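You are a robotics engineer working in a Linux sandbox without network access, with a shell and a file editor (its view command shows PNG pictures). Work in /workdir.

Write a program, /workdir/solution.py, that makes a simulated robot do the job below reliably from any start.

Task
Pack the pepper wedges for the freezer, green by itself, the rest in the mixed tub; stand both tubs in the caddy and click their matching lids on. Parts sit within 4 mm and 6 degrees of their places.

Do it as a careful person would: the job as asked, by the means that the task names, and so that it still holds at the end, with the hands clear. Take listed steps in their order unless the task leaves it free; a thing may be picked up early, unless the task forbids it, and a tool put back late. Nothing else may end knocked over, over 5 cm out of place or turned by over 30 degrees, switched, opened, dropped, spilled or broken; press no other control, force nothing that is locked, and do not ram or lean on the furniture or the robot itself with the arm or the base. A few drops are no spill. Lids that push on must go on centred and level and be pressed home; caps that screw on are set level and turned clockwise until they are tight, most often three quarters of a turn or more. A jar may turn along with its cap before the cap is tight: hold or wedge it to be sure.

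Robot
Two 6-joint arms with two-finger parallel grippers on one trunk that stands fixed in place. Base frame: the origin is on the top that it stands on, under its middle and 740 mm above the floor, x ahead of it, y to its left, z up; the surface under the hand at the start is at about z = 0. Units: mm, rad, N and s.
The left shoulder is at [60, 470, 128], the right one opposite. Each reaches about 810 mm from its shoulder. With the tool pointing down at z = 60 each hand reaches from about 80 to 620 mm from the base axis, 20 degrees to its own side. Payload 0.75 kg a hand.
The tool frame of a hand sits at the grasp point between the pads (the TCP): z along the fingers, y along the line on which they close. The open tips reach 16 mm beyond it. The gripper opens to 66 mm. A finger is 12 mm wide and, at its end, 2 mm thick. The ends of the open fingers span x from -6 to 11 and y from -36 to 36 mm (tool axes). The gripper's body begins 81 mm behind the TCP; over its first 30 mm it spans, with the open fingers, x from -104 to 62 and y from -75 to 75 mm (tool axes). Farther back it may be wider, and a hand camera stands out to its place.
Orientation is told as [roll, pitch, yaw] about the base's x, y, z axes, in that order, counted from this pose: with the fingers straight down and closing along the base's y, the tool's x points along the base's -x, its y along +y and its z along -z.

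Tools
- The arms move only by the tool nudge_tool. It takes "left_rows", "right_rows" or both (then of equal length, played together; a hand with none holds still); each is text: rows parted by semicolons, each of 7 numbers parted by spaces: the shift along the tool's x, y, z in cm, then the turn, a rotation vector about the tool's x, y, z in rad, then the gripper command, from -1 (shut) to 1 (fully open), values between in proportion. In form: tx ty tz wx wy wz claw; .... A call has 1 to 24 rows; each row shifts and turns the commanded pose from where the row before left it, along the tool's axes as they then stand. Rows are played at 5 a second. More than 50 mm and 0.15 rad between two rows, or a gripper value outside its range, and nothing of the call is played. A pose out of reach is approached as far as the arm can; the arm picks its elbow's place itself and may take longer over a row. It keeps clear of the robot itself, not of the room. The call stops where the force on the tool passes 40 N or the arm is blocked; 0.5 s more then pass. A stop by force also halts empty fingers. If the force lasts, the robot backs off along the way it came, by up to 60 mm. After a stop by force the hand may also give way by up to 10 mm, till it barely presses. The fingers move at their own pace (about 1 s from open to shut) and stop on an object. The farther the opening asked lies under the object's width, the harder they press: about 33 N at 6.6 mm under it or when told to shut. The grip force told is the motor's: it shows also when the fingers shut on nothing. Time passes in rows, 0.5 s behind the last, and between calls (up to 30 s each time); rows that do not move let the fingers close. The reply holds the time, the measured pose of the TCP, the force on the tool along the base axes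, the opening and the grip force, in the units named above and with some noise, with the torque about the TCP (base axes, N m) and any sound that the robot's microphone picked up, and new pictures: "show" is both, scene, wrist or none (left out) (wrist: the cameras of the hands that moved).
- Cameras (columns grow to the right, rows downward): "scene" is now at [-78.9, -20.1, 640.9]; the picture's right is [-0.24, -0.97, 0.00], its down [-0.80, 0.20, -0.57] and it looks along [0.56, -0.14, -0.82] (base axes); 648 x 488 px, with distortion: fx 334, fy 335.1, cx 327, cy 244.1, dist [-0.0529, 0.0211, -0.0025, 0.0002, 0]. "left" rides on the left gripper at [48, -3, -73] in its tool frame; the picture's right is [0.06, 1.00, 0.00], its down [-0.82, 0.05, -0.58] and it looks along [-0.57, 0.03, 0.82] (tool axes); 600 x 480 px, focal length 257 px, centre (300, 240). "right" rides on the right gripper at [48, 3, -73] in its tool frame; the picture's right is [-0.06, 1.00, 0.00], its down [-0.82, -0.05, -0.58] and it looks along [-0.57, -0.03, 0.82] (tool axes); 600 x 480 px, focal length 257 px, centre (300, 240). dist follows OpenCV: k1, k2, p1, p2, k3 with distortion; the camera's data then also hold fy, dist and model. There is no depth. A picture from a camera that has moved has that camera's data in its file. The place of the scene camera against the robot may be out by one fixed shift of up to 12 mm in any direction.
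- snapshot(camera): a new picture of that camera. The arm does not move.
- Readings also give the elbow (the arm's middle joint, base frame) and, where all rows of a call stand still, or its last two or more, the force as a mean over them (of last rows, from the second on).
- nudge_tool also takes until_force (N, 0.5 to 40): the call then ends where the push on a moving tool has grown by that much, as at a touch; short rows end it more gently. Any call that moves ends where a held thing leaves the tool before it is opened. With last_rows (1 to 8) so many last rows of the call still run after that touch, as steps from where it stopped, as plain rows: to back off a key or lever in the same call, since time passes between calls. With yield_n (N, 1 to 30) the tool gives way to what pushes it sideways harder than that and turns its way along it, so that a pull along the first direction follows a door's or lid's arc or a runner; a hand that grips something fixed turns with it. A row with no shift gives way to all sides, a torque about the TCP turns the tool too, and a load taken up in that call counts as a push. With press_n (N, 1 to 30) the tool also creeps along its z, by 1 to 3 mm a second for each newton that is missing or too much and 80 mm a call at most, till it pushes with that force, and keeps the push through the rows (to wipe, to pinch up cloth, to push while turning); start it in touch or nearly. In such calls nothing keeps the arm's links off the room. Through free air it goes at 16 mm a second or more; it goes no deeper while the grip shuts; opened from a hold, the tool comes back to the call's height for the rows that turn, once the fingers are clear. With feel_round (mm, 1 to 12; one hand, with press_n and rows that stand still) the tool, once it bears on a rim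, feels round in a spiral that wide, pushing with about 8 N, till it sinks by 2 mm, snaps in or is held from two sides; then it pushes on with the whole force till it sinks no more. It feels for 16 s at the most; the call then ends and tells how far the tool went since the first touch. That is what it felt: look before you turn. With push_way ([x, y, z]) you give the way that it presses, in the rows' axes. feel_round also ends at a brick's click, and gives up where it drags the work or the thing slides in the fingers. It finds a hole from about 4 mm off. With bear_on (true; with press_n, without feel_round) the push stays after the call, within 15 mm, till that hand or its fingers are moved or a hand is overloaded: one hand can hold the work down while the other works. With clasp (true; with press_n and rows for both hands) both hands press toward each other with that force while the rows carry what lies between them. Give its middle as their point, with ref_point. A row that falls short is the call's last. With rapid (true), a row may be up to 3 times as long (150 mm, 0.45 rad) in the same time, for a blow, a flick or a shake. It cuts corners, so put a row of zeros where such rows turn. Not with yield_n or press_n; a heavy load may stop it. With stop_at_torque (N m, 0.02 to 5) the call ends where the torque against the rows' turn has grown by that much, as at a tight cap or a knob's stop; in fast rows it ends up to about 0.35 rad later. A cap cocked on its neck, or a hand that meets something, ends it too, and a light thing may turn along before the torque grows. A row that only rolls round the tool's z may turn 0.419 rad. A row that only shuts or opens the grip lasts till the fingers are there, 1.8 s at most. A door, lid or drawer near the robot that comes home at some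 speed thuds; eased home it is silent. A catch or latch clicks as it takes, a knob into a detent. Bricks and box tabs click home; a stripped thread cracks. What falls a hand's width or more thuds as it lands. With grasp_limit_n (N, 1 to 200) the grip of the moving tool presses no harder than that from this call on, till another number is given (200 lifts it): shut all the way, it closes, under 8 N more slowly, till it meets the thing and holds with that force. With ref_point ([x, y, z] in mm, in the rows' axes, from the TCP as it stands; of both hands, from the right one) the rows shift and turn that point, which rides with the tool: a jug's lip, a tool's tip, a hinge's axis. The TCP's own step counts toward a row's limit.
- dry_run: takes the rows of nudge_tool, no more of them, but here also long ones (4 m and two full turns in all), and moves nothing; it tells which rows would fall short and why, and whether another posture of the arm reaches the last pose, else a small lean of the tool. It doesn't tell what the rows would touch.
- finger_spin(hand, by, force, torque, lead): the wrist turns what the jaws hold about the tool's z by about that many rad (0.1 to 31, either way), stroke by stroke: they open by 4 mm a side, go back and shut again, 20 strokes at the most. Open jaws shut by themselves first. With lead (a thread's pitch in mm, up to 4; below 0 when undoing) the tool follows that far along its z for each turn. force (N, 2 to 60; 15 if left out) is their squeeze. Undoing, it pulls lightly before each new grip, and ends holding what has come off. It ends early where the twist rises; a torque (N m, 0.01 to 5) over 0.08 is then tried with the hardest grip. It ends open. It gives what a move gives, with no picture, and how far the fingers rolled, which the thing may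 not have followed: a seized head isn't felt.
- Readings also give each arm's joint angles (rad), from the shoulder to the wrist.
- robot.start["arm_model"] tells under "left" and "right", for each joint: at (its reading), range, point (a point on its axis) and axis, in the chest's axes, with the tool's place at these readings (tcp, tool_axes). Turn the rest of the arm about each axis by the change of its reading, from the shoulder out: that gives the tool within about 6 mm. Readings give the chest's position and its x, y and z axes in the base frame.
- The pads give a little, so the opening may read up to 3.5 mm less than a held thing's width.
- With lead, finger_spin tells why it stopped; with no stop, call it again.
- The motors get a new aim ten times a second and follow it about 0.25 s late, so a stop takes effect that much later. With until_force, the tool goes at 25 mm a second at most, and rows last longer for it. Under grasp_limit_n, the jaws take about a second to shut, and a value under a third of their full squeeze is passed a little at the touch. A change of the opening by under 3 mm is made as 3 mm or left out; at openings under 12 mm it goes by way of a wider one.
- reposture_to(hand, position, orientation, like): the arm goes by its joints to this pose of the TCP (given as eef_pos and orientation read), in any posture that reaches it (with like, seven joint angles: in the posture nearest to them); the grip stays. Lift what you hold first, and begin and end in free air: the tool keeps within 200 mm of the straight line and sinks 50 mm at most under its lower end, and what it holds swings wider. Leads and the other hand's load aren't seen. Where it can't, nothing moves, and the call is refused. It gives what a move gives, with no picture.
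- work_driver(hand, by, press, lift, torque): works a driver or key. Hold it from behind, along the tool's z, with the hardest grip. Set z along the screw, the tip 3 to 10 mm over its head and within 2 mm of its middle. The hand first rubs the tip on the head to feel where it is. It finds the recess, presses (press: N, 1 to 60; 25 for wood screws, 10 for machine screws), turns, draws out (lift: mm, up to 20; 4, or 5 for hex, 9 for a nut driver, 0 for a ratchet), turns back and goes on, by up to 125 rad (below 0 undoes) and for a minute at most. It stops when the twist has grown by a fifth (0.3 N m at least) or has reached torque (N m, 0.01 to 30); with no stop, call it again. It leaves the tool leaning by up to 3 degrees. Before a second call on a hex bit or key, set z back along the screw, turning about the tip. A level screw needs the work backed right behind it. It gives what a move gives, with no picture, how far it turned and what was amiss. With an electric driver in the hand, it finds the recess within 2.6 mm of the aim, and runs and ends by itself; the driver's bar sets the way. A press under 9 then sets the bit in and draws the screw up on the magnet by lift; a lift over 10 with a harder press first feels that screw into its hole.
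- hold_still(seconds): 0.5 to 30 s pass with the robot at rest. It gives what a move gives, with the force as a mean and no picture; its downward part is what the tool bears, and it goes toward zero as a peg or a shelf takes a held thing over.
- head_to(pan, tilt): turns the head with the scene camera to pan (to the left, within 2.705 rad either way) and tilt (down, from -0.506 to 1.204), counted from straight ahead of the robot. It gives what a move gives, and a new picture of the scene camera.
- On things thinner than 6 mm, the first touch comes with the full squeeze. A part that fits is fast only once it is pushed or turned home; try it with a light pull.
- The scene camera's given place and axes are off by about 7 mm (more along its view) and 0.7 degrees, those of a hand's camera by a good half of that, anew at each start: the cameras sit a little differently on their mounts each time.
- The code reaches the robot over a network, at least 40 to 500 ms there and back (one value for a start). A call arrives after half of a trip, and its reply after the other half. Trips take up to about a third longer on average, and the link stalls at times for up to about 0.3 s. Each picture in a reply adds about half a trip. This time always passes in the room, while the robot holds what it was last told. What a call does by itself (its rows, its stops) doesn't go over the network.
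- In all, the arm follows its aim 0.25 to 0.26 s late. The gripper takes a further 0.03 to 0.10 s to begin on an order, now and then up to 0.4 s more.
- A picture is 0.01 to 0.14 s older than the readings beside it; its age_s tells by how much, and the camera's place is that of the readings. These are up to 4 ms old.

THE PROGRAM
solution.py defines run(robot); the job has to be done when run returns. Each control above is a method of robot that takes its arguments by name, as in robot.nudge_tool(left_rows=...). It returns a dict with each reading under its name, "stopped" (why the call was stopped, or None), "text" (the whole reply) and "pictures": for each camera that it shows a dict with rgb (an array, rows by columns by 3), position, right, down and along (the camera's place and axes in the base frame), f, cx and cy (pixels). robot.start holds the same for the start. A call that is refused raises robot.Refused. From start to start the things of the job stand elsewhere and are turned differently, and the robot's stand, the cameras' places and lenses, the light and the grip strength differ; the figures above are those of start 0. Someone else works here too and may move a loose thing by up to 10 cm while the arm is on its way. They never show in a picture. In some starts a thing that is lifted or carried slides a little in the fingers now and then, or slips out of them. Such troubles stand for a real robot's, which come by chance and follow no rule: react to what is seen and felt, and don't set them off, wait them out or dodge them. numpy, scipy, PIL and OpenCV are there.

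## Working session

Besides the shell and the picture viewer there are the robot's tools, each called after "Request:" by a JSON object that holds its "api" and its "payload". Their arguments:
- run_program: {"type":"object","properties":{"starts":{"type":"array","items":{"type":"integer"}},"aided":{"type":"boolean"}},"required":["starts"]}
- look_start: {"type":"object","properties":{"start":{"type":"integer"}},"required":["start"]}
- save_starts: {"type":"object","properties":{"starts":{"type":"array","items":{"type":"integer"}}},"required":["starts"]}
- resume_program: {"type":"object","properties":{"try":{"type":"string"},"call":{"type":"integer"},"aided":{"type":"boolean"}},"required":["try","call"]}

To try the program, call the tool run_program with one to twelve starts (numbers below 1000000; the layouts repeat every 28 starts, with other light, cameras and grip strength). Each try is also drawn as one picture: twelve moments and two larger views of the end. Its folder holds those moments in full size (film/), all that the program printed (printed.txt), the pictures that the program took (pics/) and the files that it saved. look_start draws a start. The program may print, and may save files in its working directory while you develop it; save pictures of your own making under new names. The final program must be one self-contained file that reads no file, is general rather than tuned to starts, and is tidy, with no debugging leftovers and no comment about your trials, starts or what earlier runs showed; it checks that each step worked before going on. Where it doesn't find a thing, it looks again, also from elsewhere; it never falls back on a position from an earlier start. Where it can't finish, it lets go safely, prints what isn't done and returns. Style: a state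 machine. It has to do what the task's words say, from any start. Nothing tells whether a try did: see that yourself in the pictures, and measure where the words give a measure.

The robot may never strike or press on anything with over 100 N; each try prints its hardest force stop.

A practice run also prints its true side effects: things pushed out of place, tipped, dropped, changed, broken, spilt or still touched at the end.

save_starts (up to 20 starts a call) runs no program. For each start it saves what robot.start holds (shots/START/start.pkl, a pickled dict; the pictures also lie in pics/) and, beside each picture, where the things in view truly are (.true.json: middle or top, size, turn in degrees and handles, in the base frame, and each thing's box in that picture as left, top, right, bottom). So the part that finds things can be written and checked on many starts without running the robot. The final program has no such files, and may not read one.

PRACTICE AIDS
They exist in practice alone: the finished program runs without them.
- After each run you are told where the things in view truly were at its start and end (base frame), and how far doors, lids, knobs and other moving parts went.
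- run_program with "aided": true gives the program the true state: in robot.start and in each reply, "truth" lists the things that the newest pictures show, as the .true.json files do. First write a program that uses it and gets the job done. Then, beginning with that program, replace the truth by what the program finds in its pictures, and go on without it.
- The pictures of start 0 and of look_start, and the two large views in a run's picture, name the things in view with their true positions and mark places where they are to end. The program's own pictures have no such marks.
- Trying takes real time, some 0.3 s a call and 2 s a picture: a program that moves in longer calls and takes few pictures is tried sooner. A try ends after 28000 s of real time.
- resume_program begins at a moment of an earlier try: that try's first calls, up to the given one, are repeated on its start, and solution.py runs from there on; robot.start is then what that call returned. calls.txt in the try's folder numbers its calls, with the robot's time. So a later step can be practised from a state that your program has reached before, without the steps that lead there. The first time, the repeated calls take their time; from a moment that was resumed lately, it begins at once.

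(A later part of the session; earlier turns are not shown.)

View /workdir/tmp/a.png

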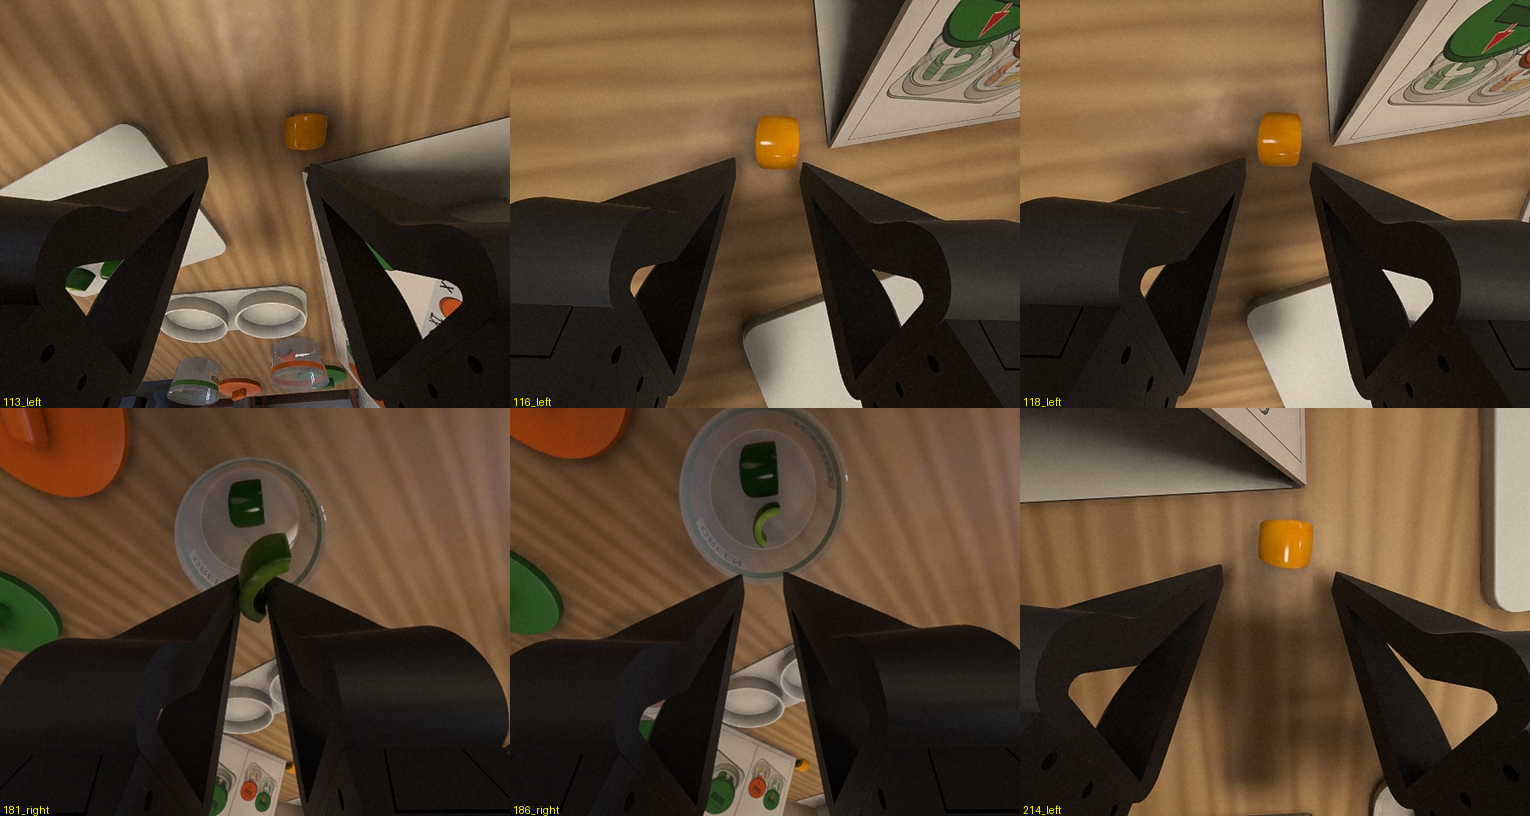

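```bash
cd /workdir; wc -l src/*.py; cat src/00_head.py src/10_view.py src/20_arm.py
```

```text
   10 src/00_head.py
  255 src/10_view.py
  310 src/20_arm.py
  316 src/30_things.py
   81 src/40_wedges.py
  130 src/50_table.py
  117 src/60_grasps.py
  576 src/70_job.py
 1795 total
"""Packs pepper wedges into two tubs by colour, stands the tubs in their caddy and clicks the lids on."""
import copy
import itertools

import cv2
import numpy as np
from numpy.linalg import norm
from scipy.optimize import least_squares
from scipy.spatial.transform import Rotation

# ----------------------------------------------------------------------------- geometry

UP = np.array([0.0, 0.0, 1.0])


def vec(*parts):
    return np.hstack(parts).astype(float)


def unit(v):
    return v / np.maximum(norm(v, axis=-1, keepdims=True), 1e-9)


def turn(rotvec):
    return cv2.Rodrigues(np.asarray(rotvec, float))[0]


def turn_of(matrix):
    return Rotation.from_matrix(matrix).as_rotvec()


def about_z(angle):
    return turn([0, 0, angle])


def heading(angle):
    return np.array([np.cos(angle), np.sin(angle), 0.0])


def bearing(v):
    return np.arctan2(v[1], v[0])


def wrap(angle, period=2 * np.pi):
    return (angle + period / 2) % period - period / 2


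def apart(a, b):
    """Level distance between places."""
    return norm(np.asarray(a)[..., :2] - np.asarray(b)[..., :2], axis=-1)


def swing(a, b):
    """The shortest rotation that takes direction a to direction b."""
    axis = np.cross(unit(a), unit(b))
    return turn(unit(axis) * np.arctan2(norm(axis), unit(a) @ unit(b)))


class Pose:
    """A place p and axes R (as columns)."""

    def __init__(self, p, R=None):
        self.p = np.array(p, float)
        self.R = np.eye(3) if R is None else np.array(R, float)

    def __mul__(self, other):
        return Pose(self.p + self.R @ other.p, self.R @ other.R)

    def inv(self):
        return Pose(-self.R.T @ self.p, self.R.T)

    def of(self, points):
        return np.asarray(points, float) @ self.R.T + self.p

    def shifted(self, by):
        return Pose(self.p + by, self.R)

    def spun(self, angle):
        """Turned about its own z."""
        return Pose(self.p, self.R @ about_z(angle))

    def upright(self, height):
        """Set upright about the point at this height on its z."""
        return Pose(self.of(height * UP) - height * UP, about_z(self.yaw))

    @property
    def yaw(self):
        return bearing(self.R[:, 0])

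    @property
    def lean(self):
        return np.arccos(np.clip(abs(self.R[2, 2]), 0, 1))


def standing(xy, z=0.0, yaw=0.0):
    return Pose([xy[0], xy[1], z], about_z(yaw))


# ----------------------------------------------------------------------------- pictures

LIGHT, WARM, TINT = 0, 1, 2


class View:
    """A picture with its camera. Its channels are the logarithms of brightness, of warmth (wood
    against white things) and of tint (red against green), so that shadows do not change a colour."""

    def __init__(self, picture, camera=None):
        axes = np.array([picture["right"], picture["down"], picture["along"]], float).T
        self.camera = camera or Pose(picture["position"], turn(turn_of(axes)))
        self.focal = vec(picture["f"], picture.get("fy", picture["f"]))
        self.centre = vec(picture["cx"], picture["cy"]) - 0.5
        self.dist = np.array(picture.get("dist", np.zeros(5)), float)
        self.rgb = cv2.GaussianBlur(np.asarray(picture["rgb"], np.float32), (0, 0), 0.7)
        r, g, b = np.moveaxis(np.log(self.rgb + 6), -1, 0)
        self.channels = np.dstack([(r + g + b) / 3, r - b, r - 1.7 * g + 0.7 * b])
        self.clear = np.ones(self.rgb.shape[:2], np.float32)
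        self.read = self.tool = None                # of a hand's camera: the hand's pose as read, and corrected
        self.slack = 20, 20, 4, 0.01, 0.01, 0.1     # how far a thing that stands level may seem out of place

    def project(self, points):
        c = (np.asarray(points, float) - self.camera.p) @ self.camera.R
        x, y = np.moveaxis(np.clip(c[..., :2] / np.maximum(c[..., 2:], 1.0), -2.2, 2.2), -1, 0)
        k1, k2, p1, p2, k3 = self.dist
        r2 = np.minimum(x * x + y * y, 2.5)
        gain = 1 + r2 * (k1 + r2 * (k2 + r2 * k3))
        u = x * gain + 2 * p1 * x * y + p2 * (r2 + 2 * x * x)
        v = y * gain + 2 * p2 * x * y + p1 * (r2 + 2 * y * y)
        return np.stack([u, v], -1) * self.focal + self.centre

    def rays(self, pixels):
        flat = (np.asarray(pixels, float).reshape(-1, 1, 2) - self.centre) / self.focal
        xy = cv2.undistortPoints(flat, np.eye(3), self.dist)[:, 0]
        return (np.c_[xy, np.ones(len(xy))] @ self.camera.R.T).reshape(np.shape(pixels)[:-1] + (3,))

    def onto(self, pixels, z):
        """Where the pixels' rays meet the level plane at height z."""
        rays = self.rays(pixels)
        return self.camera.p + rays * (z - self.camera.p[2]) / np.minimum(rays[..., 2:], -1e-3)

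    @staticmethod
    def sample(image, pixels):
        grid = np.asarray(pixels, np.float32).reshape(-1, np.shape(pixels)[-2], 2)
        got = cv2.remap(image, grid, None, cv2.INTER_LINEAR, borderMode=cv2.BORDER_REPLICATE)
        return got.reshape(np.shape(pixels)[:-1] + image.shape[2:])

    def cover(self, points, margin=0):
        """A mask of the pixels within the outline of the points."""
        mask = np.zeros(self.clear.shape, np.uint8)
        hull = cv2.convexHull(np.round(self.project(points) * 4).astype(np.int32))
        cv2.fillConvexPoly(mask, hull, 1, shift=2)
        return cv2.dilate(mask, np.ones((2 * margin + 1,) * 2, np.uint8)) > 0

    def hide(self, points, margin=0):
        self.clear[self.cover(points, margin)] = 0

    def shows(self, pixels):
        """Which pixels lie in the picture and are not hidden."""
        size = np.array(self.clear.shape[::-1])
        inside = ((pixels > 1) & (pixels < size - 2)).all(-1)
        return inside & (self.sample(self.clear, pixels) > 0.99)


# ----------------------------------------------------------------------------- fitting outlines

def marks(at, along, out, channel, contrast, stripe=False):
    """Rows that tell where a thing shows an edge: its point, direction and outward side, and by
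    about how much a channel rises outward. A stripe stands out from at - out to at + out."""
    rows = np.zeros((len(at), 12))
    rows[:, :3], rows[:, 3:6], rows[:, 6:9] = at, along, out
    rows[:, 9:] = channel, contrast, stripe
    return rows


def circle(count):
    angle = (np.arange(count) + 0.5) * 2 * np.pi / count
    radial = np.c_[np.cos(angle), np.sin(angle), np.zeros(count)]
    return radial, np.cross(UP, radial)


def responses(view, pose, rows, reach):
    """How well each mark matches the picture at each half-pixel shift across it."""
    at, out = pose.of(rows[:, :3]), rows[:, 6:9] @ pose.R.T
    pixels = view.project(at)
    along = unit(view.project(at + 0.5 * rows[:, 3:6] @ pose.R.T) - pixels)
    across = np.c_[along[:, 1], -along[:, 0]]
    width = ((view.project(at + out) - pixels) * across).sum(1)
    across *= np.where(width < 0, -1, 1)[:, None]
    shifts = np.arange(-reach, reach + 0.01, 0.5)
    index = np.arange(len(rows)), slice(None), rows[:, 9].astype(int)

    def level(offset):
        line = pixels[:, None] + (shifts + offset[:, None])[..., None] * across[:, None]
        return sum(view.sample(view.channels, line + k * along[:, None])[index] for k in (-1.5, 0, 1.5)) / 3

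    stripe = rows[:, 11] > 0
    edge = np.where(stripe, np.maximum(np.abs(width), 1.0), 0)
    rise = level(edge + 1.1) - level(edge - 1.1)
    if stripe.any():
        fall = level(-edge - 1.1) - level(-edge + 1.1)
        both = -(rise + fall) / 2 / rows[:, 10:11]
        weaker = np.minimum(-rise / rows[:, 10:11], -fall / rows[:, 10:11])
        match = np.where(stripe[:, None], (both + weaker) / 2, rise / rows[:, 10:11])
    else:
        match = rise / rows[:, 10:11]
    room = (edge + 3)[:, None] * across
    shown = view.shows(pixels - room) & view.shows(pixels + room)
    return pixels, across, shifts, match, shown


def find_edges(view, pose, rows, reach):
    """The picture's nearest good edge for each mark: its pixel, its normal and a weight."""
    pixels, across, shifts, match, shown = responses(view, pose, rows, reach)
    peak = np.zeros_like(match, bool)
    peak[:, 1:-1] = (match[:, 1:-1] >= match[:, :-2]) & (match[:, 1:-1] > match[:, 2:])
    merit = np.where(peak, np.tanh(0.7 * match) * (1 - 0.4 * (shifts / reach) ** 2), -1)
    best = np.clip(merit.argmax(1), 1, len(shifts) - 2)
    i = np.arange(len(rows))
    a, b, c = match[i, best - 1], match[i, best], match[i, best + 1]
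    shift = shifts[best] + 0.5 * np.clip((c - a) / np.maximum(4 * b - 2 * a - 2 * c, 1e-6), -0.5, 0.5)
    weight = np.where(shown & peak[i, best] & (b > 0.3), np.minimum(b, 1), 0)
    return pixels + shift[:, None] * across, across, weight, shown


class Fit:
    """A thing's pose as found in a picture, the share of its marks in view, the share of those that
    matched, and the standard errors of its place and of its turn."""

    def __init__(self, pose, shown, matched, errors):
        self.pose, self.shown, self.matched, self.errors = pose, shown, matched, errors

    @property
    def merit(self):
        return self.matched * np.sqrt(self.shown)


def fit_outline(view, shape, guess, slack, reaches=(8, 6, 4, 3, 2, 2)):
    """Moves a shape from the guess till its marks lie on the picture's edges. slack holds how far the
    guess may be out along x, y, z (mm) and about them (rad). shape(eye) gives the marks seen from eye."""
    state, slack = np.zeros(6), np.maximum(np.array(slack, float), 1e-5)

    def posed(s):
        return Pose(guess.p + s[:3], turn(s[3:]) @ guess.R)

    steps = np.diag([0.1, 0.1, 0.1, 1e-3, 1e-3, 1e-3])
    for reach in reaches:
        rows = shape(posed(state).inv().of(view.camera.p))
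        if reach > 5 and (rows[:, 9] != LIGHT).sum() > len(rows) / 6:
            rows = rows[rows[:, 9] != LIGHT]        # from afar, shading misleads
        edges, across, weight, shown = find_edges(view, posed(state), rows, reach)

        def misses(s):
            return ((view.project(posed(s).of(rows[:, :3])) - edges) * across).sum(1)

        miss = misses(state)
        slope = np.array([(misses(state + step) - miss) / step.max() for step in steps]).T
        change = np.zeros(6)
        for scale in (0.5, 0.35, 0.25, 0.25):
            trust = weight / (1 + ((miss + slope @ change) / (scale * reach)) ** 2) ** 2
            normal = slope.T @ (slope * trust[:, None]) + np.diag(slack ** -2.0)
            change = -np.linalg.solve(normal, slope.T @ (trust * miss) + state / slack ** 2)
        state = state + change
    matched = (weight * (np.abs(miss + slope @ change) < 1.0)).sum() / max(shown.sum(), 1)
    return Fit(posed(state), shown.mean(), matched, np.sqrt(np.diag(np.linalg.inv(normal))))


# ----------------------------------------------------------------------------- arms

DOWN = np.diag([-1.0, 1.0, -1.0])
TIP = 16.0          # from the TCP to the fingertips
PAD = 3.0           # the pads' middle along the tool's x
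FULL_OPENING = 66.0
WRIST = 200.0       # from the TCP back to the wrist
SPAN = 585.0        # from the shoulder to the wrist, with the elbow still a little bent
NEAREST = 140.0     # from the base joint's axis to the wrist
MOST_LEAN = 0.85
INWARD_LIMIT = 1.31     # how far the base joint turns toward the trunk
# By how much friction makes each joint trail and its load makes it sag: rad, and rad for each mm of reach.
DEAD_BAND, DEAD_BAND_RISE = vec(3.5, 8.0, 8.5, 3.5, 5.0, 4.5) / 1e3, vec(0, 28, 0, 0, 0, 0) / 1e6
SAG_RISE = vec(0, -45, 0, 0, 0, 0) / 1e6


class Setback(Exception):
    """A step did not work."""


def hand_axes(yaw, lean=(0, 0, 0)):
    """Fingers down and leaned by a rotation vector; then turned till the hand's camera looks along yaw."""
    return about_z(yaw) @ turn(lean) @ DOWN


def yaw_and_lean(axes):
    lean = swing(-UP, axes[:, 2])
    yaw = bearing((lean.T @ axes @ DOWN)[:, 0])
    return yaw, about_z(-yaw) @ turn_of(lean)


def finger_edges(opening, side):
    """A finger's two tip corners, and the ways from them along its outer and inner edge."""
    y = side * (opening / 2 + 0.2)
    return vec(8.2, y, TIP), vec(-2.1, y, TIP), vec(0.19, side * 0.47, -1), vec(-0.345, side * 0.09, -1)


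def finger_marks(opening):
    rows, end, flank = [], np.linspace(0.2, 0.8, 6)[:, None], np.linspace(3, 22, 10)[:, None]
    for side in (-1, 1):
        a, b, outer, inner = finger_edges(opening, side)
        rows += [marks(a + (b - a) * end, b - a, [0, -side, 0], LIGHT, 0.6),
                 marks(a + outer * flank, outer, [1, 0, 0.5], LIGHT, 0.6),
                 marks(b + inner * flank, inner, [0, -side, 0], LIGHT, 0.6)]
    return np.vstack(rows)


class Link:
    """The robot and its latest readings."""

    def __init__(self, robot):
        self.robot, self.now, self.clicked = robot, robot.start, False

    def call(self, name, **arguments):
        reply = getattr(self.robot, name)(**arguments)
        if "left_eef_pos" in reply:
            self.now = reply
        self.clicked |= any(word in str(reply.get("heard")) for word in ("snap", "click"))
        return reply


class Arm:
    """One arm with its gripper and camera. Its poses are corrected for the tilt and the height by
    which the readings are seen to be out, and its moves lead each joint by that joint's dead band."""

    def __init__(self, link, side):
        self.link, self.side = link, side
        start, self.used = link.now, [0, 1, 3, 4, 5, 6]
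        model, chest = start["arm_model"][side], vec(start["chest position"])
        self.zero = vec(model["at"])[self.used]
        self.points = np.array(model["point"])[self.used] + chest
        self.axes = unit(np.array(model["axis"])[self.used])
        self.rest = Pose(model["tcp"] + chest, turn(turn_of(np.array(model["tool_axes"]).T)))
        self.shoulder = self.points[1]
        self.slack, self.claw, self.sightings = np.zeros(6), 1.0, []
        self.given_mount = self.read_pose.inv() * View(start["pictures"][side]).camera
        self.mount, self.mount_merit = self.given_mount, 0.0
        self.calibrate(start["pictures"][side])

    def reading(self, name):
        return self.link.now[f"{self.side}_{name}"]

    @property
    def read_pose(self):
        return Pose(self.reading("eef_pos"), Rotation.from_euler("xyz", self.reading("orientation")).as_matrix() @ DOWN)

    @property
    def pose(self):
        return self.corrected(self.read_pose)

    @property
    def opening(self):
        return self.reading("gripper_width")

    def corrected(self, pose, way=1):
        """The true pose for one that is read; with way -1 the other way round."""
        if not self.sightings:
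            return pose
        table = np.array(self.sightings)
        weights = table[:, 2] / (apart(table, pose.p) ** 2 + 80 ** 2) ** 2
        *tilt, rise = way * weights @ table[:, 3:] / weights.sum()
        return Pose(pose.p + rise * UP, turn(about_z(self.outward(pose.p)) @ tilt) @ pose.R)

    def forward(self, joints):
        """The tool's pose at these joint angles, and its Jacobian."""
        chain, axes, points = Pose([0, 0, 0]), [], []
        for axis, point, angle in zip(self.axes, self.points, joints - self.zero):
            axes.append(chain.R @ axis)
            points.append(chain.of(point))
            spin = turn(axis * angle)
            chain = chain * Pose(point - spin @ point, spin)
        pose = chain * self.rest
        return pose, np.vstack([np.cross(axes, pose.p - np.array(points)).T, np.array(axes).T])

    def inverse(self, goal, joints):
        for _ in range(30):
            pose, jacobian = self.forward(joints)
            miss = vec(goal.p - pose.p, turn_of(goal.R @ pose.R.T))
            if np.abs(miss).max() < 1e-4:
                break
            step = np.linalg.lstsq(jacobian, miss, rcond=None)[0]
            joints = joints + step / max(1, np.abs(step).max() / 0.2)
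        return joints

    def joints(self):
        return self.inverse(self.read_pose, vec(self.reading("joint angles"))[self.used])

    def outward(self, p):
        return bearing(p - self.shoulder)

    def twist(self, pose):
        """About how far the last joint is from the middle of its range."""
        return wrap(yaw_and_lean(pose.R)[0] - self.outward(pose.p - WRIST * pose.R[:, 2]))

    def overtwisted(self, pose):
        """Close to the arm's own base the hand has less room to turn."""
        return abs(self.twist(pose)) > (1.7 if apart(pose.of([0, 0, -WRIST]), self.shoulder) < 240 else 2.8)

    def excess(self, pose, margin=0.0):
        """The level shift by which the wrist lies outside the room that it can get to, less a margin."""
        wrist = self.corrected(pose, -1).of([0, 0, -WRIST]) - self.shoulder
        inward = -np.sign(self.shoulder[1])
        fence = heading(inward * (INWARD_LIMIT + np.pi / 2))
        allowed = (wrist - max(wrist @ fence + margin / 3, 0) * fence) * [1, 1, 0]
        farthest = np.sqrt(max((SPAN - margin) ** 2 - wrist[2] ** 2, 0))
        return wrist * [1, 1, 0] - unit(allowed) * np.clip(norm(allowed), NEAREST, farthest)

    def within_reach(self, pose, margin=20.0):
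        """The pose, leaned about its TCP as far as the arm needs to get there."""
        for _ in range(12):
            excess = self.excess(pose, margin)
            if norm(excess) < 0.05 or pose.lean > 0.9:
                break
            pose = Pose(pose.p, swing(pose.R[:, 2], WRIST * pose.R[:, 2] + excess) @ pose.R)
        return pose

    def strain(self, pose):
        """A cost for how awkward a pose is for the arm."""
        return 0.12 * self.twist(pose) ** 2 + 50 * self.overtwisted(pose) + (norm(self.excess(pose, 20)) / 9) ** 2

    def detour(self, pose):
        """A cost for turning the hand from where it is to a pose."""
        return min(abs(self.twist(pose) - self.twist(self.pose)) + norm(yaw_and_lean(pose.R)[1] - yaw_and_lean(self.pose.R)[1]), 0.3) / 0.5

    def between(self, begin, end, shares):
        """Poses at these shares of a straight line, the last joint keeping within its range."""
        (yaw, lean), (last_yaw, last_lean) = yaw_and_lean(begin.R), yaw_and_lean(end.R)
        untwist = self.twist(end) - self.twist(begin)
        sweep = wrap(last_yaw - yaw - untwist) + untwist
        return [Pose(begin.p + (end.p - begin.p) * s, hand_axes(yaw + sweep * s, lean + (last_lean - lean) * s)) for s in shares]

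    def line(self, begin, end, pace):
        """One pose for each row from begin to end, setting off and arriving gently."""
        angle = 2 * norm(turn_of(begin.R.T @ self.between(begin, end, [0.5])[0].R))
        count = int(np.ceil(max(norm(end.p - begin.p) / pace, angle / 0.12, 1)))
        shares = np.r_[0.3, np.arange(1, count), count - 0.3, count] / count if count > 1 else [1.0]
        return [self.within_reach(pose, -2) for pose in self.between(begin, end, shares)]

    def play(self, rows, **options):
        for first in range(0, len(rows), 24):
            text = "; ".join(" ".join(f"{v:.4f}" for v in vec(row, self.claw)) for row in rows[first:first + 24])
            reply = self.link.call("nudge_tool", **{f"{self.side}_rows": text}, **options)
            if reply["stopped"]:
                break
        return reply

    def lag(self, pose, slack):
        """By how much the joints trail their command at a pose. slack, from -1 to 1, is each one's place in its dead band."""
        reach = apart(pose.of([0, 0, -WRIST / 2]), self.shoulder)
        return slack * (DEAD_BAND + DEAD_BAND_RISE * reach) + SAG_RISE * reach

    def follow(self, goals, pace=40.0):
        """One pass along straight lines through the goals, at pace mm a row."""
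        if goals[-1].lean > MOST_LEAN or self.within_reach(goals[-1], -2).lean > MOST_LEAN:
            raise Setback(f"a place is out of the {self.side} hand's reach")
        joints, slack, rows, path = self.joints(), self.slack, [], [self.pose]
        for goal in goals:
            if goal is goals[-1] or norm(goal.p - path[-1].p) > 4 or norm(goal.R - path[-1].R) > 0.1:
                path += self.line(path[-1], goal, pace)
        told = self.forward(joints + self.lag(path[0], slack))[0]
        for pose in path[1:]:
            ahead = self.inverse(self.corrected(pose, -1), joints)
            slack = slack + np.minimum(np.abs(ahead - joints) / 0.003, 1) * (np.sign(ahead - joints) - slack)
            aim = self.forward(ahead + self.lag(pose, slack))[0]
            if norm(aim.p - pose.p) > 70:
                raise Setback(f"the {self.side} arm has no way to a place")
            joints, step, told = ahead, told.inv() * aim, aim
            spin = turn_of(step.R)
            parts = int(np.ceil(max(norm(step.p) / 49, norm(spin) / 0.148, 1e-6)))
            rows += [vec(turn(-spin * k / parts) @ step.p / 10, spin) / parts for k in range(parts)]
        reply = self.play(rows + [np.zeros(6)] * (2 if len(rows) < 3 else 1))
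        if reply["stopped"]:
            self.slack = np.zeros(6)
            raise Setback(f"the {self.side} hand {reply['stopped']}")
        band = self.lag(path[-1], 1) - self.lag(path[-1], 0)
        self.slack = np.clip(slack + 0.7 * (joints - self.joints()) / band, -1.4, 1.4)

    def miss(self, goal):
        """How far the tool is from a goal, a degree counting as 1.5 mm and the way along the fingers as a third."""
        return max(norm(goal.inv().of(self.pose.p) * [1, 1, 1 / 3]), 86 * norm(turn_of(self.pose.R @ goal.R.T)))

    def settle(self, goal, within, pace=20.0):
        """Moves till the tool is this close to a goal. It does not turn back for having come a little too far."""
        for _ in range(5):
            beyond = np.clip(goal.inv().of(self.pose.p)[2], 0, 3 * within - 1)
            if self.miss(goal) > within:
                self.follow([goal * Pose([0, 0, beyond])], pace)
        if self.miss(goal) > within + 6:
            raise Setback(f"the {self.side} hand does not get to its place")

    def lower(self, goal):
        """Comes down on a goal in steps, so that no joint has to turn back, centring as it goes."""
        for height in (14, 9, 5, 2, 0, 0, 0):
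            if height < 2 or self.pose.p[2] > goal.p[2] + height + 2:
                self.follow([goal.shifted(height * UP)], 8)
            if self.pose.p[2] < goal.p[2] + 3 and apart(self.pose.p, goal.p) < 0.8:
                break

    def land(self, goal):
        """Goes the last stretch along the fingers, stopping short first so as not to overshoot."""
        for short in (4, 0):
            off = goal.inv().of(self.pose.p)
            if off[2] < -short - 1.5 or norm(off[:2]) > 2:
                self.follow([goal * Pose([0, 0, max(off[2], -short)])], 8 + short)
            if goal.inv().of(self.pose.p)[2] < -short - 6.5:
                raise Setback(f"the {self.side} hand has come down on something")

    def relax(self):
        """Takes the push off what the hand bears on."""
        self.press(1, 1)
        self.slack = np.zeros(6)

    def rise(self, by, pace=20.0):
        self.follow([self.pose.shifted(by * UP)], pace)

    def spread(self, opening):
        """Sets the opening that the fingers take during the next move."""
        self.claw = 2 * min(opening, FULL_OPENING) / FULL_OPENING - 1

    def grip(self, opening, limit=None):
        self.spread(opening)
        self.play([np.zeros(6)] * 2, **({"grasp_limit_n": limit} if limit else {}))
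        return self.opening

    def press(self, force, seconds):
        """Creeps straight down till it pushes with this force."""
        self.play([np.zeros(6)] * int(5 * seconds), press_n=force, push_way=[float(v) for v in -self.pose.R[2]])

    def calibrate(self, picture):
        """Finds from the fingers in a picture how the camera truly sits on the hand."""
        if self.mount_merit > 0.9:
            return
        view, rows = View(picture, self.given_mount), finger_marks(self.opening)
        for x, y in ((0, 0), (-5, -4), (-5, 4), (5, -4), (5, 4), (0, 7), (0, -7)):
            fit = fit_outline(view, lambda eye: rows, Pose([x, y, 0]), [4, 4, 4, 0.005, 0.005, 0.005], (12, 8, 5, 3, 2))
            if fit.merit > max(self.mount_merit, 0.6):
                self.mount, self.mount_merit = fit.pose.inv() * self.given_mount, fit.merit

    def look(self):
        """A picture of the hand's camera with the fingers masked."""
        picture = self.link.call("snapshot", camera=self.side)["pictures"][self.side]
        if self.opening > 30:
            self.calibrate(picture)
        view = View(picture)
        view.read = view.camera * self.given_mount.inv()
        self.place(view)
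        known = any(apart(sighting, view.read.p) < 130 for sighting in self.sightings)
        view.slack = (20, 20, 4, 0.02, 0.02, 0.1) if known else (20, 20, 8, 0.04, 0.04, 0.1)
        for side in (-1, 1):
            a, b, outer, inner = finger_edges(self.opening, side)
            view.hide(view.tool.of([a, b, a + 60 * outer, b + 60 * inner, b + 90 * inner, a + 60 * outer - [80, 0, 0]]), 4)
        return view

    def place(self, view):
        view.tool = self.corrected(view.read)
        view.camera = view.tool * self.mount

    def level(self, view, fit):
        """Learns from a thing that stands on the top how the readings are out here.
        Corrects the view by that, and gives the thing's pose in it."""
        from_tool = view.tool.inv() * fit.pose
        seen = view.read * from_tool
        upright = swing(seen.R[:, 2], UP)
        rise = -(view.read.p + upright @ (seen.p - view.read.p))[2]
        if abs(rise) < 14 and norm(turn_of(upright)) < 0.16:
            trust = 1 / (fit.errors[3:5] @ fit.errors[3:5] + 0.005 ** 2)
            self.sightings.append(vec(view.read.p[:2], trust, about_z(-self.outward(view.read.p)) @ turn_of(upright), rise))
            self.place(view)
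        return view.tool * from_tool
```

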